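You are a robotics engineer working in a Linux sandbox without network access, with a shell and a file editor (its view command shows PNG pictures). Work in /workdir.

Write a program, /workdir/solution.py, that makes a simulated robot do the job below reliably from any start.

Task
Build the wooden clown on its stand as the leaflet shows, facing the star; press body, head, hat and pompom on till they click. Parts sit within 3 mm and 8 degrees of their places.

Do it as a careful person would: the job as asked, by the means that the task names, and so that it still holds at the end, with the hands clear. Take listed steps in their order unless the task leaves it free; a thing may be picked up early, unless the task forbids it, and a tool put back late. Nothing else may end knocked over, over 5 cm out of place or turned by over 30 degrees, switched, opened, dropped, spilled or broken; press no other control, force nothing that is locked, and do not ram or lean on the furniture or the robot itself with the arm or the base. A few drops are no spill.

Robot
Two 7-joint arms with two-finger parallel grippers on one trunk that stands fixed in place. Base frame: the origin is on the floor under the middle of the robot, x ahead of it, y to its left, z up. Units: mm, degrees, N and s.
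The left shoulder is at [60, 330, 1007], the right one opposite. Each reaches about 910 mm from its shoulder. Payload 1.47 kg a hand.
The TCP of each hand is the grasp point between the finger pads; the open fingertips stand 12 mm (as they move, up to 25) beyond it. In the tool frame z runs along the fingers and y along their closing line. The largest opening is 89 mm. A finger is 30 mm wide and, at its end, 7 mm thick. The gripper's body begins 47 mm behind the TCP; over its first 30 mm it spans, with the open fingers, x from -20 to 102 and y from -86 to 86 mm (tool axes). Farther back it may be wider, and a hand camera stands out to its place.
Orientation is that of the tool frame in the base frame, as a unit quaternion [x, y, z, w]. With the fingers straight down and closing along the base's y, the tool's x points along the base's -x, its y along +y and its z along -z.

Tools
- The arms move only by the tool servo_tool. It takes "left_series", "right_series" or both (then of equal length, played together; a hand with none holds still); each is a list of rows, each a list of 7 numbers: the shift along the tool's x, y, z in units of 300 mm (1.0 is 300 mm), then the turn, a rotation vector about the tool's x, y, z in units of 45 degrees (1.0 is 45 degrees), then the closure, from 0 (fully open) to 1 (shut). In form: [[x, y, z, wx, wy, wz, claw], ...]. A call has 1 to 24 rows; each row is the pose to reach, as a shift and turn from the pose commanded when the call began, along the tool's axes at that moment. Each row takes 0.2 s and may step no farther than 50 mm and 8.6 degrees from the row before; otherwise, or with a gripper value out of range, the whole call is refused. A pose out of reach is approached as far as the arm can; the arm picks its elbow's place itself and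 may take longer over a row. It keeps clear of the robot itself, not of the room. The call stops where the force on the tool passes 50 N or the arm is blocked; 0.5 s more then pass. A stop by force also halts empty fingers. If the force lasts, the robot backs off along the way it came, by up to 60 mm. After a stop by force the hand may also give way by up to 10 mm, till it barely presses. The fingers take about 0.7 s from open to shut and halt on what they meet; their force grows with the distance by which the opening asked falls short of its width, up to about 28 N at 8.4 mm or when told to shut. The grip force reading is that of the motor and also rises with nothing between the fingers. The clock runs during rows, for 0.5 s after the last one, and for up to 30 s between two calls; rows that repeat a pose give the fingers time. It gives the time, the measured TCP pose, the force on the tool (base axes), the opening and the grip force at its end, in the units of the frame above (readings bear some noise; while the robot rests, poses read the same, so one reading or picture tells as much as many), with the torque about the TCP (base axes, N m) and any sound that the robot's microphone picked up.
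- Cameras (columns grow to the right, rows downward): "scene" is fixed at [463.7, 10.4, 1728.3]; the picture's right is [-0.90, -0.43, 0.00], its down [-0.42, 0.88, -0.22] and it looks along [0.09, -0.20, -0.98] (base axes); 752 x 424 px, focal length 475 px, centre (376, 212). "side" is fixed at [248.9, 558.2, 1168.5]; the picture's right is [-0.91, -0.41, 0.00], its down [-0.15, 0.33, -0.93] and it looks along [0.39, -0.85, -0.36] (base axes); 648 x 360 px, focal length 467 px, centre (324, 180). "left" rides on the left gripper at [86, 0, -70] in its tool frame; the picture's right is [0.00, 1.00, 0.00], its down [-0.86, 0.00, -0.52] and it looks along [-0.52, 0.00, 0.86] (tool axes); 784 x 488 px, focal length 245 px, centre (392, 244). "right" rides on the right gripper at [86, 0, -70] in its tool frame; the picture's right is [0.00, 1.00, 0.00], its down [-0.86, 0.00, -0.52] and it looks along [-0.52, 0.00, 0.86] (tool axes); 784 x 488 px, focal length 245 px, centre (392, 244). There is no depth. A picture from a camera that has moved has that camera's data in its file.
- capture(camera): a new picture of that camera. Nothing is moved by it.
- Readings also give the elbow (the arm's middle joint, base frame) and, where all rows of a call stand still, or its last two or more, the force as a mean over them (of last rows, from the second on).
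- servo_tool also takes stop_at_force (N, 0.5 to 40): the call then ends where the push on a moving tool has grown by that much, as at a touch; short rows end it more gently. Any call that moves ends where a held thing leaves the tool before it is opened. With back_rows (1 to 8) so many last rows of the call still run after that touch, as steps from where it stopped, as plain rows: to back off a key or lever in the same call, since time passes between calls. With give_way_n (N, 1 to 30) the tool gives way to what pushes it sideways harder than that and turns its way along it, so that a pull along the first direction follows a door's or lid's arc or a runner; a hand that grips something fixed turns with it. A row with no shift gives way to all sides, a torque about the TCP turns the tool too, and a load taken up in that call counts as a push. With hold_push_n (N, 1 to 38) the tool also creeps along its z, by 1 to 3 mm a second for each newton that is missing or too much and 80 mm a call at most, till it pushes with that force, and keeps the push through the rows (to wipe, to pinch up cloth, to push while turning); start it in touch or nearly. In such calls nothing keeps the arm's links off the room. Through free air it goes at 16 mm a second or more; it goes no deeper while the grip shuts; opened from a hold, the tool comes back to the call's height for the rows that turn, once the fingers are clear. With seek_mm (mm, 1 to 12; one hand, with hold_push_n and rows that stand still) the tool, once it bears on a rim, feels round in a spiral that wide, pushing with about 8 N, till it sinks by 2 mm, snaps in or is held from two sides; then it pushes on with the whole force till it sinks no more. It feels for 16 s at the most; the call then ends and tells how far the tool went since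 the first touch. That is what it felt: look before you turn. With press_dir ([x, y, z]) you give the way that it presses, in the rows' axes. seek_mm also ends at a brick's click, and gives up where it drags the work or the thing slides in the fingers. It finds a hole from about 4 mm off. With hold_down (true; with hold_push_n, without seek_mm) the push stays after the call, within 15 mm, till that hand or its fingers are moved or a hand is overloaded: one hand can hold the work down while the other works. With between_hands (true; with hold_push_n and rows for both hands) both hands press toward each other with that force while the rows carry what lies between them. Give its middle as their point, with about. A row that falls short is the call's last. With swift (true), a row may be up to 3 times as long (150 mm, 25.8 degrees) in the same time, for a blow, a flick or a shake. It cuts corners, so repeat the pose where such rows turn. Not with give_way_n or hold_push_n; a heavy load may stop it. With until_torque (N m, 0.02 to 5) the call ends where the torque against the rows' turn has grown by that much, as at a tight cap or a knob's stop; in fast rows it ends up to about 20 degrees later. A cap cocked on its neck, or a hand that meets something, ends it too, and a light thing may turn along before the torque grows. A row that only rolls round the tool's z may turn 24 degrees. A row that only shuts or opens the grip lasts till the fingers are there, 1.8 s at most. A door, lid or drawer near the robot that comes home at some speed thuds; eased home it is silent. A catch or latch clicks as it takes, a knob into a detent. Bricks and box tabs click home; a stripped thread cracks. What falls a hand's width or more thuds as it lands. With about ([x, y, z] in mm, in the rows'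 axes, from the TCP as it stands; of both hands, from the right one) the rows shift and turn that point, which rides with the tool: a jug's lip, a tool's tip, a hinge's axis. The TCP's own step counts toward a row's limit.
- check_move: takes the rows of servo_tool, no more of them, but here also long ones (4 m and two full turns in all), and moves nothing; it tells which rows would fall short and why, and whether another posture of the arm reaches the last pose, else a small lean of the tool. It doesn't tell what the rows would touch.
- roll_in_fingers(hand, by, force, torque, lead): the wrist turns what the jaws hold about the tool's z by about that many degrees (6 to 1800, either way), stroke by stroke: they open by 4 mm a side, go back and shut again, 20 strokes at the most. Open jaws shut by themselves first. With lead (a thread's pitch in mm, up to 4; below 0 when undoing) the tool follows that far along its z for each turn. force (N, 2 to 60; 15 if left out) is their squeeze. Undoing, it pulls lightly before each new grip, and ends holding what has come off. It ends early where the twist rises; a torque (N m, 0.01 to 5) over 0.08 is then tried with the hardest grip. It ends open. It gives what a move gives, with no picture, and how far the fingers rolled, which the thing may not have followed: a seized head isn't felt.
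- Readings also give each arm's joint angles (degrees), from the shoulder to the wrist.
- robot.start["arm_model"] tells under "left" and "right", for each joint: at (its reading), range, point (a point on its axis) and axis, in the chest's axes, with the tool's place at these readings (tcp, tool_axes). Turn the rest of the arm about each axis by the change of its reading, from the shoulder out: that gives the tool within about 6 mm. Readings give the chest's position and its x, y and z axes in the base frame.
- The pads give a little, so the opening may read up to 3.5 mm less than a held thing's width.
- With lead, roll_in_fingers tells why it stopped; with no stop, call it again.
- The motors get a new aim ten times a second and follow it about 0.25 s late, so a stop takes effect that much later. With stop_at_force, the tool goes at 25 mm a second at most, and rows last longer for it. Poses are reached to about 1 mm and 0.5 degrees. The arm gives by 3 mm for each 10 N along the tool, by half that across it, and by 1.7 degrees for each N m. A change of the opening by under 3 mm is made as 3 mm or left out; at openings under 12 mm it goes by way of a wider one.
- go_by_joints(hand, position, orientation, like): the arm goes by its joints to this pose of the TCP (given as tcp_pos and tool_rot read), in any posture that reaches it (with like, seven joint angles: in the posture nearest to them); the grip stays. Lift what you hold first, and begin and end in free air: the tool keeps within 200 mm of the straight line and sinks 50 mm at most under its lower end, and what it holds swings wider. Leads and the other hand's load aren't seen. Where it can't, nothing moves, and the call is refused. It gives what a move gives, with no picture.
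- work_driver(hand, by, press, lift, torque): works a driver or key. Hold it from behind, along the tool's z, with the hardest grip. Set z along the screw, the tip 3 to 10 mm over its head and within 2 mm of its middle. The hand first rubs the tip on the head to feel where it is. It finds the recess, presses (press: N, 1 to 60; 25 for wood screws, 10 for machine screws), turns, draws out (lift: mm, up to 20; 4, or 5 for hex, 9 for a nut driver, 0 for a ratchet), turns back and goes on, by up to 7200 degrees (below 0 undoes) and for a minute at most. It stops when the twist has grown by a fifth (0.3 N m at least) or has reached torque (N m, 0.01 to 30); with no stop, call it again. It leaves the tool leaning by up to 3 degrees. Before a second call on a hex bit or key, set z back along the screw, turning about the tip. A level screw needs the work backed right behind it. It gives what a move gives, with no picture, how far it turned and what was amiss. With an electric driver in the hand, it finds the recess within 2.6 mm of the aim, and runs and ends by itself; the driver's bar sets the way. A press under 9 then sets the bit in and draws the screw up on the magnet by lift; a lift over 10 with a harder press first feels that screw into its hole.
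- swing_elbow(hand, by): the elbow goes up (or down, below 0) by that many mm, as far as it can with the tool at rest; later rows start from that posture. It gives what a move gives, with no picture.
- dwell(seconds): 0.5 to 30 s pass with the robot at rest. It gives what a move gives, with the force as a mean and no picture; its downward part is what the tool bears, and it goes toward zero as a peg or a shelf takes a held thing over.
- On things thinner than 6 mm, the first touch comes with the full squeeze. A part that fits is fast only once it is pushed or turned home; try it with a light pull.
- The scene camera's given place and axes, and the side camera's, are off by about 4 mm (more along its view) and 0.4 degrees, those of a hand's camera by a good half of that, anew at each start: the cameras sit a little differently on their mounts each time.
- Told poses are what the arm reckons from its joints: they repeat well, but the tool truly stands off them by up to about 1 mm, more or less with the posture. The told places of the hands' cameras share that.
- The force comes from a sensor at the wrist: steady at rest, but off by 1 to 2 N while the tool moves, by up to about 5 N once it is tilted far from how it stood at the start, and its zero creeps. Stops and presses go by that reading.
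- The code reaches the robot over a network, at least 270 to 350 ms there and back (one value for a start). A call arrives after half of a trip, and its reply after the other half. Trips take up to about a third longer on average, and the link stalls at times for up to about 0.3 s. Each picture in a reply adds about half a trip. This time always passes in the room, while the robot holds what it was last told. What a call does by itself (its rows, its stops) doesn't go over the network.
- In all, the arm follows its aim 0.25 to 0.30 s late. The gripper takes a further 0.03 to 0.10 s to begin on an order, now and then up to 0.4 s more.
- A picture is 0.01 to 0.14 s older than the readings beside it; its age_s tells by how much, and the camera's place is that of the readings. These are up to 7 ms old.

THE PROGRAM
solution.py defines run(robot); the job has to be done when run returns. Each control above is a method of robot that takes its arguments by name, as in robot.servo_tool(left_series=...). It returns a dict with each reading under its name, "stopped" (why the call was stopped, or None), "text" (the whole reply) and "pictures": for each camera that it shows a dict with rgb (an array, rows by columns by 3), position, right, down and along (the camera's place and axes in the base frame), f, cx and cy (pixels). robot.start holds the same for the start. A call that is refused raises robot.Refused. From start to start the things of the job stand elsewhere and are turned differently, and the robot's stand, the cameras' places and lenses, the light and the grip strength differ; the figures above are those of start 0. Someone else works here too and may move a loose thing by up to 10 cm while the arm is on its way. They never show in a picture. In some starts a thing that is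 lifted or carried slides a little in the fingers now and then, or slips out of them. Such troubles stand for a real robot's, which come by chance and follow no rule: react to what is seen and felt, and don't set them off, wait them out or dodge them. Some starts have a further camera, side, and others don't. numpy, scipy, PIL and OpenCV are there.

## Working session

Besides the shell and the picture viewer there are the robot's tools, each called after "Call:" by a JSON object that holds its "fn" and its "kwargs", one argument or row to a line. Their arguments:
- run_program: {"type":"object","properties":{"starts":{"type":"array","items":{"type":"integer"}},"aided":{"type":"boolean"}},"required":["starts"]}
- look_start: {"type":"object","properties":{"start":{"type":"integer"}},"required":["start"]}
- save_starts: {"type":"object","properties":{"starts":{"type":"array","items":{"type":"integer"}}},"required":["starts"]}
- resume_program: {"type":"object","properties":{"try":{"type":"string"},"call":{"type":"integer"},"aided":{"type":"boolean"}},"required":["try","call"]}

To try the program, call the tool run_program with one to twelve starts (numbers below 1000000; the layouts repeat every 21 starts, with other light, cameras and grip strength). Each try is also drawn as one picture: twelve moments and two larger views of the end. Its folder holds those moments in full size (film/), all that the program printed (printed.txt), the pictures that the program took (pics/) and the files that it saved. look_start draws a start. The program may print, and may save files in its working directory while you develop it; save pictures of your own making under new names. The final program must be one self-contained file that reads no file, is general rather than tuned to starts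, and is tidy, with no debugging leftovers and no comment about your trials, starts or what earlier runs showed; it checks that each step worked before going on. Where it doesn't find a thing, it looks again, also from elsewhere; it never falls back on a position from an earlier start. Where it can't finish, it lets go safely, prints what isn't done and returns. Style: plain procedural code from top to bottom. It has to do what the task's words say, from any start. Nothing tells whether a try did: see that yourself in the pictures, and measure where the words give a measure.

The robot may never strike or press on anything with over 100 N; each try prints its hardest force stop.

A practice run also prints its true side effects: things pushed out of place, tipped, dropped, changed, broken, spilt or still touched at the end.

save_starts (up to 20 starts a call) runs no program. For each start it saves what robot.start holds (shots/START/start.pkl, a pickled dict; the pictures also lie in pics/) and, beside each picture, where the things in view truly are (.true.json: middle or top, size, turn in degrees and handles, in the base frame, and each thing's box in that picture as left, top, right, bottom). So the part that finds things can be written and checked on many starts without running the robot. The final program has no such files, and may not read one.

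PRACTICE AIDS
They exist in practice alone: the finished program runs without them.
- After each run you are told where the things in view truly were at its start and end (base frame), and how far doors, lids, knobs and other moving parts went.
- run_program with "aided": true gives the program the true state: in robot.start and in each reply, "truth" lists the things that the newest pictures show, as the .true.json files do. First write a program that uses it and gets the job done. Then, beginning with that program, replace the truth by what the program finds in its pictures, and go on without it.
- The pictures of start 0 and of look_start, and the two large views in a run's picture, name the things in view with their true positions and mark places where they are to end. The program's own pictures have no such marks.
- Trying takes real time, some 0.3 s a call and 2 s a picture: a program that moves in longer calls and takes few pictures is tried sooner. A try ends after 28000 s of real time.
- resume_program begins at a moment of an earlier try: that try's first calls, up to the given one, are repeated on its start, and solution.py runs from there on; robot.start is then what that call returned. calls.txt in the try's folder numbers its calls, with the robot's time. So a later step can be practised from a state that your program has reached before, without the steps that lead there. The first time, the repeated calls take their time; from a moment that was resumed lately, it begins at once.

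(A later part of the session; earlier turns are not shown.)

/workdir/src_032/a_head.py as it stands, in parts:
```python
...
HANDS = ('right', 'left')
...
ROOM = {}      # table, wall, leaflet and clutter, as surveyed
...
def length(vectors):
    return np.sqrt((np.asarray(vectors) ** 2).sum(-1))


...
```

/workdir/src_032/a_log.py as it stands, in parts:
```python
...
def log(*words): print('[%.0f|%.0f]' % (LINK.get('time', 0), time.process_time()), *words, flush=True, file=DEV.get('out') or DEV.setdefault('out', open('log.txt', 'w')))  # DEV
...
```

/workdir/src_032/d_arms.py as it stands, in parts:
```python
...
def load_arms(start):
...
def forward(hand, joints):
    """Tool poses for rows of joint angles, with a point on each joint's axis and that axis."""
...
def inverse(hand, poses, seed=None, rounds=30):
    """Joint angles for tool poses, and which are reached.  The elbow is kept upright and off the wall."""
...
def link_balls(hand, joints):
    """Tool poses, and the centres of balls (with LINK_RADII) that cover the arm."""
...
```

```bash
cd /workdir && cat src/f_plan.py
```

```text
# ---------------------------------------------------------------- planning grips

TIP_SPOTS = ((0, 5.2), (0, 3.8), (11.2, 3.5), (-11.2, 3.5))    # on the pad: off its middle, and back from its tip
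DEEP_SPOTS = ((0, 12), (0, 6), (8, 7), (-8, 7))
PINCHES = dict(     # where the pads meet a part, its width there, their closing line, an axis it may turn about, a cost
    shoe=[((0, 0, 6.5), 20.8, 0, None, 0), ((0, -9.4, 5.2), 23.0, 0, None, 0), ((0, -18.8, 5.2), 23.0, 0, None, 0.5),
          ((0, -10, 5.2), 40.9, 1, None, 2.5)],
    frill=[((0, 0, 6.5), 25.8, 0, None, 0)],
    bead=[((0, 0, 12), 25.6, 0, None, 0)],
    body=[((0, 0, 18), 58.4, 0, None, 0), ((0, 0, 18), 37.6, 1, None, 0)],
    arm=[((3, 0, 8), 15.0, 1, 0, 1.5), ((18, 0, 8), 14.2, 1, 0, 0), ((28, 0, 8), 13.6, 1, 0, 0),
         ((19.1, 0, 8), 53.8, 0, None, 1.5)],
    ruff=[((0, 0, 6.5), 53.0, 0, None, 0)],
    head=[((0, 0, 20), 46.4, 0, 2, 0)],
    hair=[((0, 0, 6.5), 44.0, 0, None, 0)],
    hat=[((0, 0, 6.5), 29.0, 0, None, 0)],
    pompom=[((0, 0, 6.5), 17.0, 0, None, 0)],
    balloon=[((0, 0, 101), 26.7, 0, None, 0), ((0, 0, 64), 4.9, 0, None, 0), ((0, 0, 45), 4.9, 0, None, 0)])
PLAY = 8.0             # by so much the fingers open wider than a part, at least
BACK_OFF = 45.0        # from so far back along the fingers a hand comes in
HOVER = 14.0           # so high over its peg a part is lined up
LIFT = 35.0            # so high a part is raised before it is carried off
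REGRIP_COST = 7.0


def grips_for(part):
    """Ways to hold a part: the tool's poses in the part's frame, the widths held, and a cost for slight holds."""
    kind, up = part['kind'], part['pose'][2, :3]
    spots = np.array(DEEP_SPOTS if kind in ('bead', 'body', 'head', 'balloon') else TIP_SPOTS, float)
    pitches = np.arange(0, 360, 15.0)
    found = []
    for middle, width, closing, axis, toll in PINCHES[kind]:
        lines = np.eye(3)[[closing]]
        if axis is not None:
            level = unit(np.cross(np.eye(3)[axis], up + 1e-3))
            lines = from_vector(np.arange(0, 180, 15.0)[:, None] * np.eye(3)[axis]) @ level
        down = np.eye(3)[2 if axis is None else axis] * -1
        axes = np.stack([np.cross(lines, down), lines, np.tile(down, (len(lines), 1))], -1)
        axes = (axes[:, None, None] @ turn('YZ', pitches[:, None], np.array([0, 180]))).reshape(-1, 3, 3)
        held = frame(np.c_[-spots[:, 0], 0 * spots[:, 0], spots[:, 1] - fingertip(width)])
        tools = (frame(middle, axes[:, None]) @ held).reshape(-1, 4, 4)
        slight = np.tile(4 / np.minimum(15 - np.abs(spots[:, 0]), spots[:, 1]), len(axes))
        if kind == 'arm':
            pin = apply(invert(tools), MODELS[kind]['marks'])
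            slight += 2 * ((np.abs(pin[..., 0]) < 17) & (pin[..., 2] < fingertip(width) + 2)).mean(1)
        fits = hand_gap(tools, width + 4, MODELS[kind]['points'][::2], 2) > 0.8
        found.append((tools[fits], np.full(fits.sum(), width), slight[fits] + toll))
    return [np.concatenate(column) for column in zip(*found)]


def odd_grips(part, count=1000):
    """Like grips_for, for a part that is hard to get at: any way from above in which the pads squeeze it squarely."""
    model = MODELS[part['kind']]
    points = model['points'][thin_out(model['points'], 2 + model['radius'] / 20)]
    tilts, lying = RNG.uniform(0, 75, count), apply(part['pose'], points)
    rolls = RNG.choice([0, 180], count) + RNG.uniform(-90, 90, count) * np.minimum(1, 12 / (tilts + 1))
    axes = aim(RNG.uniform(-90, 90, count), tilts, rolls)
    tips = lying[RNG.integers(len(points), size=(2, count))].mean(0)
    tips += (axes @ RNG.uniform((-14, 0, 0), (14, 0, 12), (count, 3))[..., None])[..., 0]
    tips[:, 2] = np.maximum(tips[:, 2], lying[:, 2].min() + 2 + np.abs(axes[:, 2, :2]) @ (15.5, 22))
    tips, axes = apply(invert(part['pose']), tips), part['pose'][:3, :3].T @ axes
    local = apply(invert(frame(tips, axes)), points)
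    margins = np.minimum(15 - np.abs(local[..., 0]), -local[..., 2])
    across = np.where((margins > 0) & (local[..., 2] > -38), local[..., 1], np.nan)
    across[:, 0] = np.where(np.isnan(across).all(1), 0, across[:, 0])
    sides = np.nanmin(across, 1), np.nanmax(across, 1)
    touching = [np.abs(across - side[:, None]) < 0.7 for side in sides]
    first, second = ((local * touch[..., None]).sum(1) / touch.sum(1)[:, None] for touch in touching)
    margins = np.minimum(*[np.where(touch, margins, 0).max(1) for touch in touching])
    widths = np.ceil((sides[1] - sides[0]) / 2) * 2
    skews = angle_between(second - first, (0, 1, 0))
    good = (margins > 3) & (skews < 22) & (widths > 3) & (widths < 70)
    tips, axes, widths = (tips + axes[:, :, 1] * (sides[0] + sides[1])[:, None] / 2)[good], axes[good], widths[good]
    tools = backed(frame(tips, axes), fingertip(widths)[:, None])
    fits = np.zeros(len(tools), bool)
    for width in np.unique(widths):
        fits[widths == width] = hand_gap(tools[widths == width], width + 4, points, 2) > 0.8
    slight = 2 + (4 / np.maximum(margins, 1) + skews / 10)[good] + length(tips - model['middle']) / 15
    return tools[fits], widths[fits], slight[fits]


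def flip(kind):
    """Turns a two-sided ring over, in its own frame."""
    return frame(2 * MODELS[kind]['middle'][2] * UP, turn('X', 180))


def alike_poses(kind, pose):
    """All the poses in which a part fills the same place."""
    if kind not in ROUND:
        return pose[None]
    up = pose[2, :3]
    spins = frame(rotation=turn('Z', np.arange(0, 360, 15.0) + (heading(up) + 90 if abs(up[2]) < 0.9 else 0)))
    return pose @ (np.r_[spins, spins @ flip(kind)] if kind in TWO_SIDED and up[2] < 0.7 else spins)


def rate(hand, tools, widths, obstacles, rise, alone=False):
    """What it costs a hand to hold something at each tool pose, to back off and to rise; and its postures."""
    costs, postures = np.full(len(tools), np.inf), np.zeros((len(tools), 7))
    wrists = backed(tools, 250)[:, :3, 3]
    near = np.flatnonzero((length(wrists - ARMS[hand]['pivots'][1]) < 740) & (room_gap(wrists) > 55))
    smear = np.concatenate([obstacles - drop * UP for drop in np.linspace(0, rise, int(rise / 5) + 2)])
    smear = np.concatenate([obstacles, smear[thin_out(smear, 3)]])
    smear = smear[smear[:, 2] > ROOM['top']]
    for width in np.unique(widths[near]):
        live = near[widths[near] == width]
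        for opening in (width, width + PLAY):
            corners = np.concatenate([piece['corners'] for piece in hand_pieces(opening)])
            live = live[room_gap(apply(tools[live], corners[:16])).min(1) > 1]
            live = live[room_gap(apply(tools[live], corners[16:])).min(1) > 3]
        if not len(live):
            continue
        joints, reached = inverse(hand, tools[live])
        live, joints = live[reached], joints[reached]
        gaps = np.full(len(live), 12.0)
        for opening in (width + PLAY, width):
            gaps = np.minimum(gaps, hand_gap(tools[live], opening, smear, 12))
            live, joints, gaps = live[gaps > 1], joints[gaps > 1], gaps[gaps > 1]
        if not len(live):
            continue
        fine = hand_gap(backed(tools[live], BACK_OFF / 2), width + PLAY, obstacles, 12) > 1
        effort, room = 0, 60
        for poses in (tools[live], backed(tools[live], BACK_OFF), shifted(tools[live], rise * UP)):
            moved, reached = inverse(hand, poses, joints, 9)
            fine &= reached & (np.abs(moved - joints).max(1) < 40)
            effort = np.maximum(effort, strain(moved))
            room = np.minimum(room, arm_gaps(hand, moved, obstacles, None if alone else ARMS[OTHER[hand]]['parked']))
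        sight = angle_between(tools[live, :3, :3] @ (-1, 0, 1), -UP)
        cost = (4 * effort + 3 * np.maximum(0, 1 - gaps / 8) ** 2 + 3 * np.maximum(0, 1 - room / 40) ** 2
                + 0.5 * (sight / 45) ** 2)
        costs[live], postures[live] = np.where(fine & (room > 8), cost, np.inf), joints
    return costs, postures


def rate_places(hand, places, grips, widths, obstacles, rise, load=None):
    """For rows of alike part poses and some grips: the least costs, with their part poses and postures.

    It costs more if the points of a load can't be brought in along the fingers.
    """
    tools = places[:, None] @ grips[None, :, None]
    shape, tools = tools.shape[:3], tools.reshape(-1, 4, 4)
    costs, postures = rate(hand, tools, np.broadcast_to(widths[:, None], shape).ravel(), obstacles, rise)
    live = np.isfinite(costs)
    if load is not None and live.any():
        swept = load - tools[live, None, None, :3, 2] * np.arange(10, 61, 10)[:, None, None]
        costs[live] += 6 * (KDTree(obstacles).query(swept, distance_upper_bound=6)[0].min((1, 2)) < 6)
    costs = costs.reshape(shape)
    row, grip, best = np.arange(len(places))[:, None], np.arange(len(grips)), costs.argmin(2)
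    return costs.min(2), places[row, best], postures.reshape(shape + (7,))[row, grip, best]


def seats_of(kind):
    return [frame(seat[:3], turn('Z', seat[3])) for seat in STEPS[kind]['seats']]


def holder_of(part):
    return next((hand for hand in HANDS if ARMS[hand]['load'] is part), None)


def obstacles_besides(part):
    return np.concatenate([points_of([thing for thing in standing_things() if thing is not part]), ROOM['clutter']])


def rate_seats(hand, part, seats, grips, widths):
    """Like rate_places, for the best of some seats.  A ring is let go just over its seat, or higher up at a cost."""
    kind, obstacles, entry = part['kind'], obstacles_besides(part), STEPS[part['kind']]['entry']
    costs, places, postures = np.full(len(grips), np.inf), np.zeros((len(grips), 4, 4)), np.zeros((len(grips), 7))
    stick = seats[0][:3, 3] + np.arange(entry + HOVER, 125, 6)[:, None] * UP if kind == 'balloon' else None
    lowest, highest = 3 * (kind in TWO_SIDED), 22 if kind == 'shoe' else (entry - 7) * (kind in LOOSE)
    for drop in [drop for drop in (lowest, lowest + 6, 13, 22, 33) if drop <= highest]:
        toll = np.sqrt((drop - lowest) / 4) * (1 if kind in ROUND else 2.5)
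        open_ = np.flatnonzero(costs > toll + 1)
        rows = np.concatenate([alike_poses(kind, shifted(seat, drop * UP)) for seat in seats])[None]
        rated = rate_places(hand, rows, grips[open_], widths[open_], obstacles, entry - drop + HOVER, stick)
        cost, place, posture = (column[0] for column in rated)
        better = cost + toll < costs[open_]
        chosen = open_[better]
        costs[chosen], places[chosen], postures[chosen] = cost[better] + toll, place[better], posture[better]
    return costs, places, postures


def free_spots(part, count):
    """Roomy spots on the table, within easy reach."""
    spots = np.mgrid[ROOM['front'] + 65:730:12, ROOM['wall'] + 110:170:12].reshape(2, -1).T
    taken = obstacles_besides(part)
    room = length(spots[:, None] - taken[thin_out(taken * [1, 1, 0], 6), :2]).min(1) - MODELS[part['kind']]['radius']
    worth = np.where(room > 8, np.minimum(room, 50) - length(spots - (600, -90)) / 12, -np.inf)
    found = []
    while len(found) < count and np.isfinite(worth.max()):
        found.append(np.r_[spots[worth.argmax()], 0])
        worth[length(spots - found[-1][:2]) < 90] = -np.inf
    return found


def resting_places(part):
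    """Rows of alike poses in which a part may be set down, what each costs, and the row in which it comes to rest.

    The hat may also be let go leaning on its brim, from where it drops upright.
    """
    kind = part['kind']
    rests, others = [np.eye(3)] * (kind not in ('arm', 'balloon')), MODELS[kind]['rests']
    while len(others) and len(rests) < 4:
        close = angle_between(others[:, None, 2], others[:, 2]) < 25
        common = close.sum(1).argmax()
        if all(angle_between(others[common, 2], rest[2]) > 40 for rest in rests) and not (
                kind in ROUND and any(abs(others[common, 2, 2] - rest[2, 2]) < 0.3 for rest in rests)):
            rests.append(others[common])
        others = others[~close[common]]
    rows, costs, ends, leans = [], [], [], (25, 35) * (kind == 'hat')
    for spot in free_spots(part, 3):
        upright = len(rows)
        for rest, lean in [(rest, 0) for rest in rests] + [(turn('X', lean), lean) for lean in leans]:
            flat = abs(rest[2, 2]) > 0.95
            for yaw in [0] if flat and kind in ROUND else range(0, 360, 30):
                ends.append(upright if lean else len(rows))
                rows.append(alike_poses(kind, set_on_table(kind, turn('Z', yaw) @ rest, spot, 5 * (lean > 0))))
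                costs.append(0.0 if flat else 2.0 + lean / 5)
    widest = max(map(len, rows), default=1)
    rows = np.array([np.resize(row, (widest, 4, 4)) for row in rows]).reshape(-1, widest, 4, 4)
    return rows, np.array(costs), np.array(ends, int)


def rate_meetings(grips, widths):
    """For each pair of grips what it costs that both hands hold the part at once."""
    gaps = np.full((len(grips), len(grips)), -1.0)
    apart = angle_between(grips[:, None, :3, 2], grips[:, :3, 2])
    for width in np.unique(widths):
        for i in np.flatnonzero(widths == width):
            others = np.flatnonzero(apart[i] > 80)
            points = hand_points(width + PLAY)
            points = apply(grips[i], points[(points[:, 2] > -12) | (np.arange(len(points)) % 4 == 0)])
            for other in np.unique(widths[others]):
                same = others[widths[others] == other]
                gaps[i, same] = hand_gap(grips[same], other + PLAY, points, 10)
    gaps = np.minimum(gaps, gaps.T)
    return np.where(gaps > 2.5, 4 * np.maximum(0, 1 - gaps / 9) ** 2 + ((apart - 150) / 60) ** 2, np.inf)


def first_holds(part, obstacles):
    """Grips, their widths, their costs as later grips, and for each hand their rating as the first grip."""
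    grips, widths, slight = grips_for(part)
    hand = holder_of(part)
    if hand:
        grips, widths = np.r_[[invert(ARMS[hand]['grip'])], grips], np.r_[ARMS[hand]['width'], widths]
        costs = np.r_[0, np.full(len(slight), np.inf)]
        return grips, widths, np.r_[np.inf, slight], {hand: [costs], OTHER[hand]: [costs + np.inf]}
    plain, rounds = len(grips), 12 + 4 * min(part.get('setbacks', 0), 4)
    picks = rate_picks(part, alike_poses(part['kind'], part['pose']), grips, widths, slight, obstacles)
    if min(picks[hand][0].min() for hand in HANDS) > 6:
        odd = [np.concatenate(column) for column in zip(*[odd_grips(part) for _ in range(rounds)])]
        more = rate_picks(part, part['pose'][None], *odd, obstacles)
        grips, widths, slight = map(np.concatenate, zip((grips, widths, slight), odd))
        picks = {hand: list(map(np.concatenate, zip(picks[hand], more[hand]))) for hand in HANDS}
    slight[plain:] = np.inf
    return grips, widths, slight, picks


def pick_cost(part, obstacles=None):
    picks = first_holds(part, obstacles_besides(part) if obstacles is None else obstacles)[3]
    return min(rating[0].min() for rating in picks.values())


def rate_picks(part, poses, grips, widths, slight, obstacles):
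    """For each hand, how well some grips lift a part from where it lies.  After misses, chance has a say."""
    picks = {}
    for hand in HANDS:
        rated = rate_places(hand, poses[None], grips, widths, obstacles, LIFT)
        costs, places, postures = (column[0] for column in rated)
        picks[hand] = [costs + slight + part.get('misses', 0) * RNG.random(len(grips)), places, postures]
    return picks


def plan_moves(part, seats, shun_hold=False):
    """The cheapest way that takes a part to a seat, by way of other grips if need be, up to where it is let go.

    A move names an action ('pick', 'pass', 'set down' or 'mount'), the hand, the grip with its
    width and, except for passing, the part's pose and the arm's posture.  If there is no way, the
    part is at most picked up.  A hold that is shunned is changed before the part is mounted.
    """
    grips, widths, slight, picks = first_holds(part, obstacles_besides(part))
    index = np.flatnonzero(np.isfinite(np.minimum(*[picks[hand][0] for hand in HANDS])))
    if not len(index):
        return []
    for regrip in (False, True):
        if regrip:
            spare = RNG.permutation(np.flatnonzero(np.isfinite(slight)))[:900]
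            ranks = [picks[hand][0] for hand in HANDS] + [np.full(len(grips), np.inf) for hand in HANDS]
            for hand, rank in zip(HANDS, ranks[2:]):
                rank[spare] = rate_seats(hand, part, seats, grips[spare], widths[spare])[0] + slight[spare]
            best = [np.argsort(rank + 1.5 * RNG.random(len(rank)))[:min(50, np.isfinite(rank).sum())] for rank in ranks]
            index = np.unique(np.concatenate(best + [spare[:50]]))
        mounts = {hand: rate_seats(hand, part, seats, grips[index], widths[index]) for hand in HANDS}
        if shun_hold:
            mounts[holder_of(part)][0][0] = np.inf
        ways = {hand: mounts[hand][0][None] for hand in HANDS}
        if regrip:
            places, tolls, ends = resting_places(part)
            rests = {hand: rate_places(hand, places, grips[index], widths[index], obstacles_besides(part), LIFT)
                     for hand in HANDS}
            meetings = rate_meetings(grips[index], widths[index])
            for _ in range(3):
                onward = {hand: ways[hand].min(0) + slight[index] + REGRIP_COST for hand in HANDS}
                from_rest = tolls + np.minimum(*[(rests[hand][0] + onward[hand]).min(1) for hand in HANDS])[ends]
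                ways = {hand: np.r_[mounts[hand][0][None], meetings.T + onward[OTHER[hand]][:, None],
                                    rests[hand][0] + from_rest[:, None]] for hand in HANDS}
        totals = np.array([picks[hand][0][index] + ways[hand].min(0) for hand in HANDS])
        if totals.min() < REGRIP_COST + 3 * (not holder_of(part)):
            break
    if not np.isfinite(totals.min()):
        hand = min(HANDS, key=lambda hand: picks[hand][0].min())
        return [] if holder_of(part) else [move_of('pick', hand, grips, widths, picks[hand], picks[hand][0].argmin())]
    side, i = np.unravel_index(totals.argmin(), totals.shape)
    hand = HANDS[side]
    log('plan', part['kind'], hand, 'total %.1f' % totals.min(), 'first %.1f' % picks[hand][0][index[i]], 'grips', len(grips), len(index))  # DEV
    moves = [] if holder_of(part) else [move_of('pick', hand, grips, widths, picks[hand], index[i])]
    while 0 < ways[hand][:, i].argmin() <= len(index):
        hand, i = OTHER[hand], ways[hand][:, i].argmin() - 1
        moves.append(dict(action='pass', hand=hand, grip=grips[index[i]], width=widths[index[i]]))
    row = ways[hand][:, i].argmin() - 1 - len(index)
    action, rated = ('mount', mounts[hand]) if row < 0 else ('set down', [column[row] for column in rests[hand]])
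    return moves + [move_of(action, hand, grips[index], widths[index], rated, i)]


def move_of(action, hand, grips, widths, rated, i):
    return dict(action=action, hand=hand, grip=grips[i], width=widths[i], place=rated[1][i], posture=rated[2][i])


def plan_aside(part):
    """Moves that take a part out of the way in good time, if the growing clown would hem it in."""
    kind, kinds = part['kind'], list(STEPS)
    earlier = kinds[:kinds.index(kind)]
    clown = [dict(kind=each, pose=the('stand')['pose'] @ seat) for each in earlier + ['arm'] * (kind == 'arm')
             for seat in seats_of(each)]
    coming = points_of(clown + [thing for thing in known_things(part) if thing['kind'] not in earlier])
    coming = np.concatenate([coming, ROOM['clutter']])
    limit = pick_cost(part, coming) - REGRIP_COST
    if limit < 0:
        return []
    obstacles, choices = obstacles_besides(part), []
    grips, widths, _, picks = first_holds(part, obstacles)
    spots = [spot for spot in free_spots(part, 5) if length(spot[:2] - the('stand')['pose'][:2, 3]) > 120]
    axes = turn('Z', np.arange(0, 360, 20.0)) @ part['pose'][:3, :3]
    for hand in HANDS:
        index = np.argsort(picks[hand][0])[:min(40, (picks[hand][0] < limit).sum())]
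        for spot in spots if len(index) else []:
            places = set_on_table(kind, axes, spot)[None]
            rated = [column[0] for column in rate_places(hand, places, grips[index], widths[index], obstacles, LIFT)]
            totals = picks[hand][0][index] + rated[0]
            i = totals.argmin()
            choices.append((totals[i], [move_of('pick', hand, grips, widths, picks[hand], index[i]),
                                        move_of('set down', hand, grips[index], widths[index], rated, i)]))
    cost, moves = min(choices, key=lambda choice: choice[0], default=(np.inf, []))
    log('aside', kind, 'limit %.1f cost %.1f' % (limit, cost))  # DEV
    if np.isfinite(cost):
        return moves
    return [move for move in plan_shove(part, coming) if move['frees'] or np.isinf(limit)] if limit > 3 else []


def poking_axes(count, spread):
    """Tool axes that lean at random within some spread of azimuths, and the corners of the shut pads turned by them."""
    rolls = RNG.choice(4, count) * 90 + RNG.normal(0, 5, count)
    axes = aim(RNG.uniform(-spread, spread, count), RNG.uniform(0, 65, count), rolls)
    return axes, np.concatenate([piece['corners'] for piece in hand_pieces(0)[:2]]) @ np.swapaxes(axes, 1, 2)


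def shoving_tools(own, way, count=1500):
    """Poses of the shut fingers for moving a part (its points) some way: behind it, or on it if it is low.

    Also gives how far each is behind the part, and a cost for narrow or glancing pushes.
    """
    middle, bottom, across = own.mean(0), own[:, 2].min(), np.cross(UP, way)
    crest = own[(own[:, 2] - 0.1 * length((own - middle)[:, :2]) ** 2).argmax()]
    axes, corners = poking_axes(count, 110)
    on_top = RNG.random(count) < 0.5 * (crest[2] - bottom < 18)
    behind, aside = RNG.uniform((5, -12), (25, 12), (count, 2)).T * ~on_top
    rear = middle + np.c_[-behind - ((middle - own) @ way).max(), aside] @ [way, across]
    rear[:, 2] = bottom
    lowest = corners[..., 2:] < corners[..., 2:].min(1, keepdims=True) + 1.5
    tools = frame(np.where(on_top[:, None], crest, rear) + 3 * UP - (corners * lowest).sum(1) / lowest.sum(1), axes)
    costs = np.where(on_top, 3, 5 * (1 - np.abs(axes[:, :, 0] @ across)) + np.abs(aside) / 6)
    return tools, behind, np.where(on_top | (axes[:, :, 2] @ way > -0.5), costs + RNG.random(count), np.inf)


def best_stroke(own, obstacles, tools, slight, paths, on_top):
    """Of some strokes at a part (its points), each from a pose by a row of shifts, the one that a hand makes best."""
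    shut, moves = np.zeros(len(tools)), []
    for hand in HANDS:
        costs, postures = rate(hand, tools, shut, np.r_[obstacles, own], 0)
        costs += slight
        for shifts in np.swapaxes(paths, 0, 1):
            live = np.isfinite(costs)
            costs[live] += rate(hand, shifted(tools, shifts)[live], shut[live], obstacles, 0)[0] / paths.shape[1]
        i = costs.argmin()
        moves.append(dict(action='shove', cost=costs[i], hand=hand, tool=tools[i], posture=postures[i], path=paths[i],
                          on_top=on_top[i]))
    return min(moves, key=lambda move: move['cost'])


def plan_shove(part, coming):
    """The best shove, as a list of one move or none, that frees a hemmed-in part of some coming obstacles."""
    model, start, own = MODELS[part['kind']], part['pose'], points_of([part])
    obstacles, strokes, choices = obstacles_besides(part), np.arange(0, 76, 5.0), []
    near = obstacles[length(obstacles - centre_of(part)) < model['radius'] + 90]
    for way in turn('Z', np.arange(0, 360, 30.0) + heading(the('stand')['pose'][:3, 0]))[:, :, 0]:
        passed = shifted(start, strokes[:, None] * way)
        gaps = distance_to(model['core'], apply(invert(passed), near)).min(1, initial=20)
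        ends = own[::10] + strokes[:, None, None] * way
        free = (gaps > min(gaps[0], 2) - 2) & (edge_gap(ends).min(1) > min(25, edge_gap(own).min() - 1))
        stroke = strokes[np.minimum.accumulate(free & (ends[..., 0].min(1) > ROOM['front'] + 45))].max(initial=0)
        if stroke < 25:
            continue
        tools, behind, slight = shoving_tools(own, way)
        paths = np.outer(stroke + np.maximum(0, behind - 8), (0.25, 0.5, 0.75, 1))[..., None] * way
        move = best_stroke(own, obstacles, tools, slight, paths, behind == 0)
        if np.isfinite(move['cost']):
            pushed = dict(part, pose=shifted(start, stroke * way))
            cost, apart = pick_cost(pushed, coming), length(centre_of(pushed) - centre_of(the('stand')))
            move.update(cost=move['cost'] + 2 * min(15, cost) - apart / 8, frees=np.isfinite(cost))
            choices.append(move)
            log('shove', heading(way).round(), stroke, move['hand'], 'on top' * int(move['on_top']), 'cost %.1f' % move['cost'])  # DEV
    return sorted(choices, key=lambda move: move['cost'])[:1]


def plan_swivel(shoe, place, count=4000):
    """A stroke that pushes the toe of a placed shoe round its peg towards its place, clear of the other shoe."""
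    side, toe, own = np.sign(shoe['seat'][0, 3]), MODELS['shoe']['pieces'][1], points_of([shoe])
    spin = side * ((side * misfit('shoe', shoe['pose'], place)[3] + 90) % 360 - 90)
    if 'goal' in DEV: spin = spin - side * DEV['goal']; place = place @ frame(rotation=turn('Z', side * DEV.pop('goal')))  # DEV
    obstacles = np.r_[obstacles_besides(shoe), own[length((own - place[:3, 3])[:, :2]) < 11]]
    for swing in np.clip(spin, (-60, -30), (60, 30)):
        poses = place @ frame(rotation=turn('Z', spin - np.linspace(0, swing, 5)))
        toes, rim = apply(poses, toe['middle'][None])[:, 0], apply(poses[0], toe['corners'])
        slants, dips = RNG.uniform((abs(swing) / 2 - 60, 0), (60 - abs(swing) / 2, 25), (count, 2)).T
        normals = turn('ZY', heading(toes[-1] - toes[0]) + slants, dips)[:, :, 0]
        axes, corners = poking_axes(count, 180)
        tips = corners[np.arange(count), (corners * normals[:, None]).sum(2).argmax(1)]
        leads = unit(normals * [1, 1, 0])
        tools = frame(rim[(normals @ rim.T).argmin(1)] - tips - 7 * leads, axes)
        paths = 8.5 * leads[:, None] + toes - toes[0]        # a little past the touch, for the play on the peg
        move = best_stroke(own, obstacles, tools, (slants / 30) ** 2 + dips / 20, paths, np.zeros(count, bool))
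        log('plan swivel', 'spin %.0f' % spin, swing, move['hand'], 'cost %.1f' % move['cost'], move['tool'][:3, 2], move['tool'][:3, 1], move['path'][0], move['path'][-1])  # DEV
        if np.isfinite(move['cost']):
            return dict(move, place=poses[-1], whole=swing == spin)
    raise Setback('no hand gets at the shoe in its place')


def plan_touch(part, grips, widths, slight, goal):
    """The best of some grips for taking a placed part where it is, and moving it a little to a goal."""
    lying, obstacles = alike_poses(part['kind'], part['pose'])[None], obstacles_besides(part)
    change, choices = goal @ invert(part['pose']), []
    for hand in HANDS:
        rated = [column[0] for column in rate_places(hand, lying, grips, widths, obstacles, 0)]
        costs = rated[0] + slight + part.get('misses', 0) * RNG.random(len(grips))
        live = np.flatnonzero(np.isfinite(costs))
        costs[live] += rate(hand, change @ rated[1][live] @ grips[live], widths[live], obstacles, 0)[0]
        choices.append((costs.min(), move_of('pick', hand, grips, widths, rated, costs.argmin())))
    cost, move = min(choices, key=lambda choice: choice[0])
    log('plan touch', part['kind'], move['hand'], 'cost %.1f' % cost, 'tilt %.0f' % angle_between((move['place'] @ move['grip'])[:3, 2], -UP))  # DEV
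    if not np.isfinite(cost):
        raise Setback('no hand gets at the %s in its place' % part['kind'])
    return move


def pressing_grips(kind):
    """Grips of the peg on top of a part in which the lowest edges of the fingertips bear on the part."""
    height, width = CLICKING[kind]
    azimuths, tilts, rolls = np.array(np.meshgrid(np.arange(0, 1 if kind in ROUND else 360, 15.0),
                                                  np.arange(10, 51, 10.0), (0.0, 180.0))).reshape(3, -1)
    corners = np.c_[np.where(rolls == 0, -14, 14), 0 * rolls, 0 * rolls + fingertip(width)]
    grips = frame((height + 1.2) * UP, aim(azimuths, tilts, rolls)) @ frame(-corners)
    return grips, np.full(len(grips), width), tilts / 15
```

```bash
cd /workdir && grep -l "leant" runs/0[2-3]*/log.txt; grep -h "leant" runs/0[2-3]*/log.txt | cut -c1-150; cat > e.py <<'E'
from dev import *
res=[]
for run in sorted(glob.glob('runs/03[04]_start*')):
    n=int(run.split('start')[-1])%21
    load_arms(pickle.load(open(f'/workdir/shots/{n%20}/start.pkl','rb')))
    lines=open(run+'/log.txt').read().split('\n')
    prev=None; moved={h:False for h in HANDS}; last={}
    for l in lines:
        w=l.split()
        if len(w)>2 and w[1]=='hop': moved[w[2]]=True
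        if len(w)>2 and w[1]=='picture':
            s=pickle.load(open(run+'/'+w[2]+'.pkl','rb'))
            ROOM.update(s['room'])
            h='right'
            if prev is not None and not moved[h]:
                a,b=prev['arms'][h],s['arms'][h]
                d=length((a['pose']-b['pose'])[:3,3])
                if d>25:
                    Pb=forward(h,b['joints'])[0]
                    real=link_balls(h,b['joints'])[1][0,3]; st=link_balls(h,a['joints'])[1][0,3]
                    out=[]
                    for r in (6,9):
                        q,ok=inverse(h,Pb,a['joints'],r)
                        out.append((link_balls(h,q)[1][0,3]-real)[1])
                    res.append([d,(real-st)[1],*out,ok[0],real[1]-62-ROOM['wall']])
            prev=s; moved={h:False for h in HANDS}
R=np.array(res); print(len(R))
for lo,hi in ((-99,30),(30,60),(60,100),(100,999)):
    m=(R[:,5]>lo)&(R[:,5]<=hi)
    if m.any(): print(lo,hi,m.sum(),'real move y',np.percentile(R[m,1],[0,5,50,95,100]),'pred-real nopull',np.percentile(R[m,2],[0,5,50,95,100]),'pull',np.percentile(R[m,3],[0,5,50,95,100]))
print(np.sort(R[:,5])[:20])
E
./py e.py
```

```text
runs/034_start9/log.txt
[964|156] STOPPED the right forearm leant on something, up to 37 N | stops so far: 1 | stopped (right hand): the arm was blocked; the commanded pose i
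[967|156] STOPPED the right forearm leant on something, up to 39 N | hardest press of base, trunk or arm so far: 38 N | stops so far: 2 | stopped (rig
469
-99 30 23 real move y [-19.2  -18.94 -17.16 -11.28 -10.54] pred-real nopull [-3.14  0.19  0.91  1.24  1.37] pull [ 6.15  6.95 19.84 31.35 32.14]
30 60 62 real move y [-21.68 -19.86 -14.49   1.35  19.45] pred-real nopull [-3.32 -0.02  0.48  1.87  2.51] pull [ 0.07  0.3   3.46 12.72 16.67]
60 100 121 real move y [-21.96 -15.63  -0.44  18.21  25.08] pred-real nopull [-3.61 -0.91  0.32  1.64  2.74] pull [-3.31 -0.91  0.44  4.64  7.82]
100 999 263 real move y [-20.99 -16.6   -2.61  19.12  34.66] pred-real nopull [-3.34 -1.03 -0.01  0.73  3.56] pull [-3.34 -1.03 -0.01  0.72  3.56]
[ 3.65  4.97  5.1   6.14  6.74  7.94 11.44 14.12 16.02 16.74 18.36 18.45 19.42 22.42 22.63 22.68 22.85 23.22 24.87 25.6 ]
```

```bash
cd /workdir && grep -h -E "^\[[0-9]+\|[0-9]+\] room" runs/0{24,29,30,32,34}_*/log.txt | awk '{print $4}' | sort -n | uniq -c; grep -n "'wall'" src/*.py | cut -c1-170
```

```text
      5 -588.0
      1 -586.0
      3 -540.0
      6 -538.0
      1 -492.0
     10 -490.0
     18 -488.0
      1 -486.0
src/c_vision2.py:82:    spots = np.mgrid[front:880:4, ROOM['wall']:280:4, height:height + 1].reshape(3, -1).T
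src/d_arms.py:82:            pull[:, :3] += inward * np.maximum(0, ROOM['wall'] + 135 - forearm[:, 1:2]) / 50000
src/d_arms.py:115:    return np.minimum(points[..., 1] - ROOM['wall'], 0.96 * ahead + lean * (points[..., 2] - ROOM['top']))
src/e_survey.py:46:    cells = np.moveaxis(np.mgrid[ROOM['front'] + 15:850:4, ROOM['wall'] + 15:400:4, 4:120:4], 0, -1) + ROOM['top'] * UP
src/e_survey.py:148:                spot = np.maximum(position + RNG.uniform(-jitter, jitter, 3), (0, ROOM['wall'] + 175, 0))
src/e_survey.py:199:    log('room', ROOM['front'], ROOM['wall'], ROOM['leaflet'][1].min(), 'clutter', len(ROOM['clutter']), 'found', len(known_things()), ' '.join('%s %.2
src/f_plan.py:183:    spots = np.mgrid[ROOM['front'] + 65:730:12, ROOM['wall'] + 110:170:12].reshape(2, -1).T
```

```bash
cd /workdir && ./lg 034_start2 1 1973 2200 | cut -c1-200; echo; ./lg 034_start2 2 2290 2330 | cut -c1-220
```

```text
[1973|335] SETBACK the hat slipped out of the right hand
[1976|336] route right by [0, np.int32(2), np.int32(40), np.int32(1)] of 53 tries 9 room 20
[1989|341] found again hat [ 599.8 -282.6 752.6] score 1.68 <err [0.6 0.3 0.7] tilt 117/116 yaw 0>
[1998|342] route right by [0, np.int32(5), np.int32(1)] of 53 tries 4 room 20
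[2007|343] inspected hat score 1.66 <err [0.4 0.1 1.1] tilt 116/116 yaw 0>
[2007|430] plan hat right total 29.5 first 0.9 grips 192 111
[2007|430] == hat pick right tilt 19 width 29.0
[2007|430] route right by [0, np.int32(148), np.int32(1)] of 165 tries 2 room 20
[2046|430] still there? hat support 0.88 of 154 moved [0.5 0.2 0. ] [-0.2 0.1 0.4] <err [0.8 0.3 1.1] tilt 117/116 yaw 0>
[2053|430] gripped hat opening 29.1 of 29.0
[2055|430] hold hat 1 support 0.94 of 203 score 1.50 shift [-0.2 0. -0. ] turn [-0. -0. 0.] <err [0.5 0.5 0.3] tilt 117/116 yaw 0> 
[2055|430] == hat set down right tilt 20 width 29.0
[2055|432] route right by [0, np.int32(113), np.int32(92), np.int32(1)] of 156 tries 61 room 20
[2068|432] hold hat 1 support 0.93 of 203 score 1.46 shift [-0.2 0. -0. ] turn [-0. 0.1 0. ] <err [0.1 0.6 0.7] tilt 115/115 yaw 0> 
[2077|432] still there? hat support 0.89 of 158 moved [2.3 0.6 0.1] [ 1.1 0. -4.3] <err [0.7 0.9 0.4] tilt 116/116 yaw 0>
[2077|433] route right by [0, np.int32(12), np.int32(1)] of 56 tries 2 room 20
[2086|433] route right by [0, np.int32(2), np.int32(9), np.int32(1)] of 56 tries 10 room 20
[2096|435] inspected hat score 1.71 <err [0.8 0.9 0.8] tilt 117/116 yaw 0>
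[2096|533] plan hat right total 19.4 first 2.0 grips 192 122
[2096|533] == hat pick right tilt 27 width 29.0
[2096|533] route right by [0, np.int32(4), np.int32(1)] of 183 tries 2 room 20
[2133|533] still there? hat support 0.92 of 173 moved [ 0. -0.3 0. ] [-0.2 0. -0.4] <err [0.8 0.6 0.9] tilt 116/116 yaw 0>
[2138|533] gripped hat opening 28.8 of 29.0
[2141|534] hold hat 1 support 0.90 of 246 score 1.54 shift [ 0.5 -0. 0.3] turn [ 0. 0.4 -0.1] <err [0.9 0.8 0.3] tilt 116/116 yaw 0> 
[2141|534] == hat set down right tilt 65 width 29.0
[2141|535] route right by [0, np.int32(98), np.int32(100), np.int32(1)] of 124 tries 40 room 20
[2153|535] hold hat 1 support 0.92 of 246 score 1.57 shift [0.6 0. 0.3] turn [ 0.1 0.5 -0.2] <err [-0. 0.2 0.2] tilt 25/25 yaw 0> 
[2161|535] still there? hat support 0.19 of 179 moved [ 1.6 -3.8 -0. ] [ 0.1 -0.2 1.6] <err [2.5 5.9 9.7] tilt 25/0 yaw 0>
[2161|535] SETBACK the hat is not where it was
[2161|536] route right by [0, np.int32(6), np.int32(9), np.int32(1)] of 56 tries 13 room 20
[2168|536] route right by [0, np.int32(2), np.int32(8), np.int32(1)] of 55 tries 8 room 20
[2175|536] route right by [0, np.int32(35), np.int32(1)] of 60 tries 0 room 20
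[2182|541] found again hat [566. -98.8 749.8] score 1.45 <err [0. 0.2 0.2] tilt 0/0 yaw 0>
[2191|542] route right by [0, np.int32(53), np.int32(1)] of 64 tries 1 room 20
[2198|544] inspected hat score 1.79 <err [-0.3 0.1 0.2] tilt 0/0 yaw 0>
[2198|547] plan hat right total 3.3 first 1.6 grips 192 20
[2198|547] == hat pick right tilt 0 width 29.0
[2198|547] route right by [0, np.int32(5), np.int32(1)] of 186 tries 3 room 20

[2291|553] hop left [626.9 153.8 830.4] q [ 30. 24. -10. 118. -61. 22. 55.] dq [-2. -0. 2. -0. -1. 1. 0.] None
[2293|553] hop left [652.4 151.3 827. ] q [ 38. 31. -12. 112. -91. 39. -6.] dq [-0. -0. 0. 0. -0. -0. -0.] None
[2294|553] watch left no. 0 cost 4.8 range 106 slope 53 azimuth 51
[2294|553] picture p276 left hat mount
[2294|554] route left by [0, np.int32(59), np.int32(1)] of 60 tries 5 room 20
[2297|554] hop left [636.7 110. 948.1] q [ 36. 19. -6. 106. -54. 47. -23.] dq [-2. -0. 2. -0. -0. 1. 0.] None
[2300|554] hop left [588.8 121.6 802. ] q [16. 35. 2. 95. 11. 58. -1.] dq [-1. 0. 2. -0. -1. 0. 1.] None
[2301|554] watch left no. 0 cost 6.4 range 118 slope 19 azimuth 162
[2301|554] picture p277 left hat mount
[2301|555] settle pompom tilt 171 support 0.76 score 1.49 -> ['-1 0.76 1.47']
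[2301|555] settle pompom tilt 173 support 0.76 score 1.47 -> ['-1 0.73 1.43']
[2301|555] settle pompom tilt 167 support 0.78 score 1.51 -> ['-1 0.71 1.43']
[2301|555] settle pompom tilt 166 support 0.77 score 1.49 -> ['-1 0.72 1.44']
[2301|555] candidate pompom [647.8 123.1 749.1] tilt 180 score 1.47 support 0.76
[2301|555] candidate pompom [647.8 123.1 749.1] tilt 180 score 1.43 support 0.73
[2301|555] candidate pompom [647.8 123.1 749.1] tilt 180 score 1.43 support 0.71
[2301|555] candidate pompom [647.8 123.1 749.1] tilt 180 score 1.44 support 0.72
[2301|555] settle pompom tilt 0 support 0.82 score 1.49 -> ['1 0.84 1.51']
[2301|555] inspected pompom score 1.51 <err [-0.2 -0.6 -0.1] tilt 0/0 yaw 0>
[2301|557] plan pompom right total 2.5 first 1.2 grips 192 20
[2301|557] == pompom pick right tilt 30 width 17.0
[2307|557] hop left [ 420. 380. 1080.] q [ -9. -39. -1. 138. 3. 60. -11.] dq [ 1. 0. -1. -0. -0. 0. 0.] None
[2308|557] route right by [0, np.int32(70), np.int32(1)] of 194 tries 6 room 20
[2311|557] hop right [ 467.8 -1.9 1047.8] q [ 21. -2. 11. 111. 20. 59. -72.] dq [-0. 0. 0. -0. -0. 0. 0.] None
[2313|557] hop right [642.9 100.4 809.6] q [ 25. 49. 11. 81. 26. 33. -67.] dq [ 0. 0. -1. -0. 0. 0. -0.] None
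[2316|557] glide right [643.4 100.4 809.8] err [-0.1 0. 0. ] F [-0.6 0. -0.1] w 40.0 
[2316|557] picture p278 right pompom pick
[2316|557] still there? pompom support 0.89 of 43 moved [0.6 0.9 0. ] [-0. 0. -0.2] <err [ 0.4 0.3 -0.1] tilt 0/0 yaw 0>
[2318|557] glide right [641.4 108.1 795.4] err [-3.4 1. -3.8] F [-1.5 0.9 -1.6] w 40.0 
[2320|557] glide right [651.4 121.8 774.3] err [ 3.2 -1.4 3.6] F [-0.7 -0.3 0. ] w 40.0 
[2321|557] glide right [653.7 120.6 777.3] err [-0.2 -0. 0.1] F [-0.7 -0.2 0. ] w 40.0 
[2322|557] glide right [644.1 100.6 810.4] err [0.3 0. 0.4] F [-0.5 -0.2 0. ] w 40.0 
[2322|557] SETBACK the right hand got no hold of the pompom
[2324|557] glide right [634.1 94.1 820.2] err [-0.7 -0. -1.3] F [-0.8 -0.2 0. ] w 40.0 
[2326|557] hop right [ 400. -330. 1090.] q [ -2. -44. 0. 140. 3. 64. -7.] dq [ 0. -0. -0. 0. 0. -0. 0.] None
[2328|558] route left by [0, np.int32(19), np.int32(1)] of 55 tries 1 room 20
```

```bash
cd /workdir && ./lg 034_start5 1 2474 2700 | cut -c1-200
```

```text
[2474|585] found again balloon [ 779.1 -152.4 752.1] score 1.99 <err [ 0.1 -0.3 -0.5] tilt 86/87 yaw 0>
[2474|586] route right by [0, np.int32(46), np.int32(1)] of 49 tries 6 room 20
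[2484|586] route right by [0, np.int32(25), np.int32(11), np.int32(1)] of 45 tries 11 room 20
[2494|588] inspected balloon score 1.84 <err [ 0.3 0.1 -0.2] tilt 86/87 yaw 0>
[2494|589] plan balloon right total 4.4 first 1.8 grips 448 30
[2494|589] == balloon pick right tilt 26 width 4.9
[2494|590] route right by [0, np.int32(28), np.int32(7), np.int32(1)] of 141 tries 8 room 20
[2510|590] still there? balloon support 0.95 of 137 moved [ 0.2 -0.2 -0.2] [-0.1 0.1 0.2] <err [ 0.6 -0. -0.5] tilt 86/87 yaw 0>
[2516|590] gripped balloon opening 4.9 of 4.9
[2518|590] hold balloon 1 support 0.94 of 97 score 1.53 shift [-0.2 -0. -0.8] turn [-0.1 -0.9 -0.1] <err [ 0.3 -0.1 0.5] tilt 87/87 yaw 0> 
[2518|590] == balloon mount right tilt 60 width 4.9
[2520|590] route right by [0, np.int32(87), np.int32(63), np.int32(1)] of 103 tries 16 room 20
[2527|591] still there? stand support 0.39 of 31 moved [ 0. 0.5 -0. ] [ 0. 0. -0.3] <err [-0.6 -0.1 0.1] tilt 0/0 yaw -1>
[2527|591] SETBACK the stand is not where it was
[2532|591] route left by [0, np.int32(2), np.int32(1)] of 61 tries 0 room 20
[2542|599] found again stand as clown [669.9 -21. 750. ] score 1.04 <err [-0. -0.9 -0.5] tilt 0/0 yaw 0>
[2542|599] plan balloon right total 2.3 first 0.0 grips 449 1
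[2542|599] == balloon mount right tilt 60 width 4.9
[2557|599] still there? stand support 0.44 of 28 moved [-0.3 2.6 0. ] [-0. 0. -0.6] <err [-0.3 1.7 -0.5] tilt 0/0 yaw -1>
[2557|599] SETBACK the stand is not where it was
[2562|600] route left by [0, np.int32(34), np.int32(1)] of 57 tries 0 room 20
[2569|600] route left by [0, np.int32(57), np.int32(3), np.int32(1)] of 59 tries 9 room 20
[2576|609] found again stand as clown [669.9 -20.9 750. ] score 1.00 <err [ 0.1 -0.8 -0.5] tilt 0/0 yaw -0>
[2576|609] plan balloon right total 2.3 first 0.0 grips 449 1
[2576|609] == balloon mount right tilt 60 width 4.9
[2590|609] still there? stand support 0.53 of 26 moved [-0.3 0.6 0. ] [-0. 0. -0.5] <err [-0.2 -0.2 -0.5] tilt 0/0 yaw -1>
[2590|609] SETBACK the stand is not where it was
[2595|610] route left by [0, np.int32(19), np.int32(1)] of 62 tries 0 room 20
[2602|610] route left by [0, np.int32(41), np.int32(1)] of 57 tries 2 room 20
[2609|615] found again stand as clown [669.9 -20.5 750.1] score 1.01 <err [-0. -0.3 -0.5] tilt 0/0 yaw 0>
[2609|627] plan balloon right total 15.7 first 0.0 grips 449 66
[2609|627] == balloon pass left tilt 135 width 26.7
[2609|629] meeting [551.8 -25.7 896.5] cost 12.9 22
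[2609|630] meeting [565.6 7.7 894.9] cost 12.6 218
[2609|631] meeting [574.6 -48.4 865.4] cost 10.2 239
[2638|631] route right by [0, np.int32(96), np.int32(94), np.int32(1)] of 135 tries 28 room 20
[2652|632] hold balloon 2 support 0.91 of 221 score 1.50 shift [ 0.2 -0.2 -0.5] turn [-0.1 -0.1 -0.2] <err [-0.2 0.2 0.3] tilt 75/75 yaw 0> 
[2658|632] gripped balloon opening 26.7 of 26.7
[2661|632] hold balloon 2 support 0.84 of 241 score 1.36 shift [0.2 0.1 0.3] turn [ 0.2 0.1 -0.1] <err [ 0.2 -0.2 0.2] tilt 75/75 yaw 0> 
[2661|632] == balloon pass right tilt 75 width 4.9
[2661|634] meeting [545.8 28.1 890.9] cost 11.7 20
[2661|635] meeting [560.5 -30.9 922.3] cost 10.8 226
[2661|636] meeting [560.5 -30.9 922.3] cost 10.8 166
[2668|636] route right by [0, np.int32(87), np.int32(1)] of 110 tries 2 room 20
[2673|636] route left by [0, np.int32(117), np.int32(1)] of 178 tries 0 room 20
[2678|637] route right by [0, np.int32(96), np.int32(1)] of 98 tries 14 room 20
[2686|637] hold balloon 2 support 0.83 of 277 score 1.34 shift [ 0.1 -0.1 -0.2] turn [ 0.1 0.5 -0.2] <err [-0.4 0.2 -0. ] tilt 32/32 yaw 0> 
[2693|637] gripped balloon opening 4.9 of 4.9
[2696|637] hold balloon 2 support 0.90 of 248 score 1.50 shift [ 0. -0.1 -1.5] turn [-0.1 -0.4 -0.1] <err [ 0.4 -1.8 -1.1] tilt 31/33 yaw 0> 
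[2696|637] == balloon mount right tilt 75 width 4.9
```

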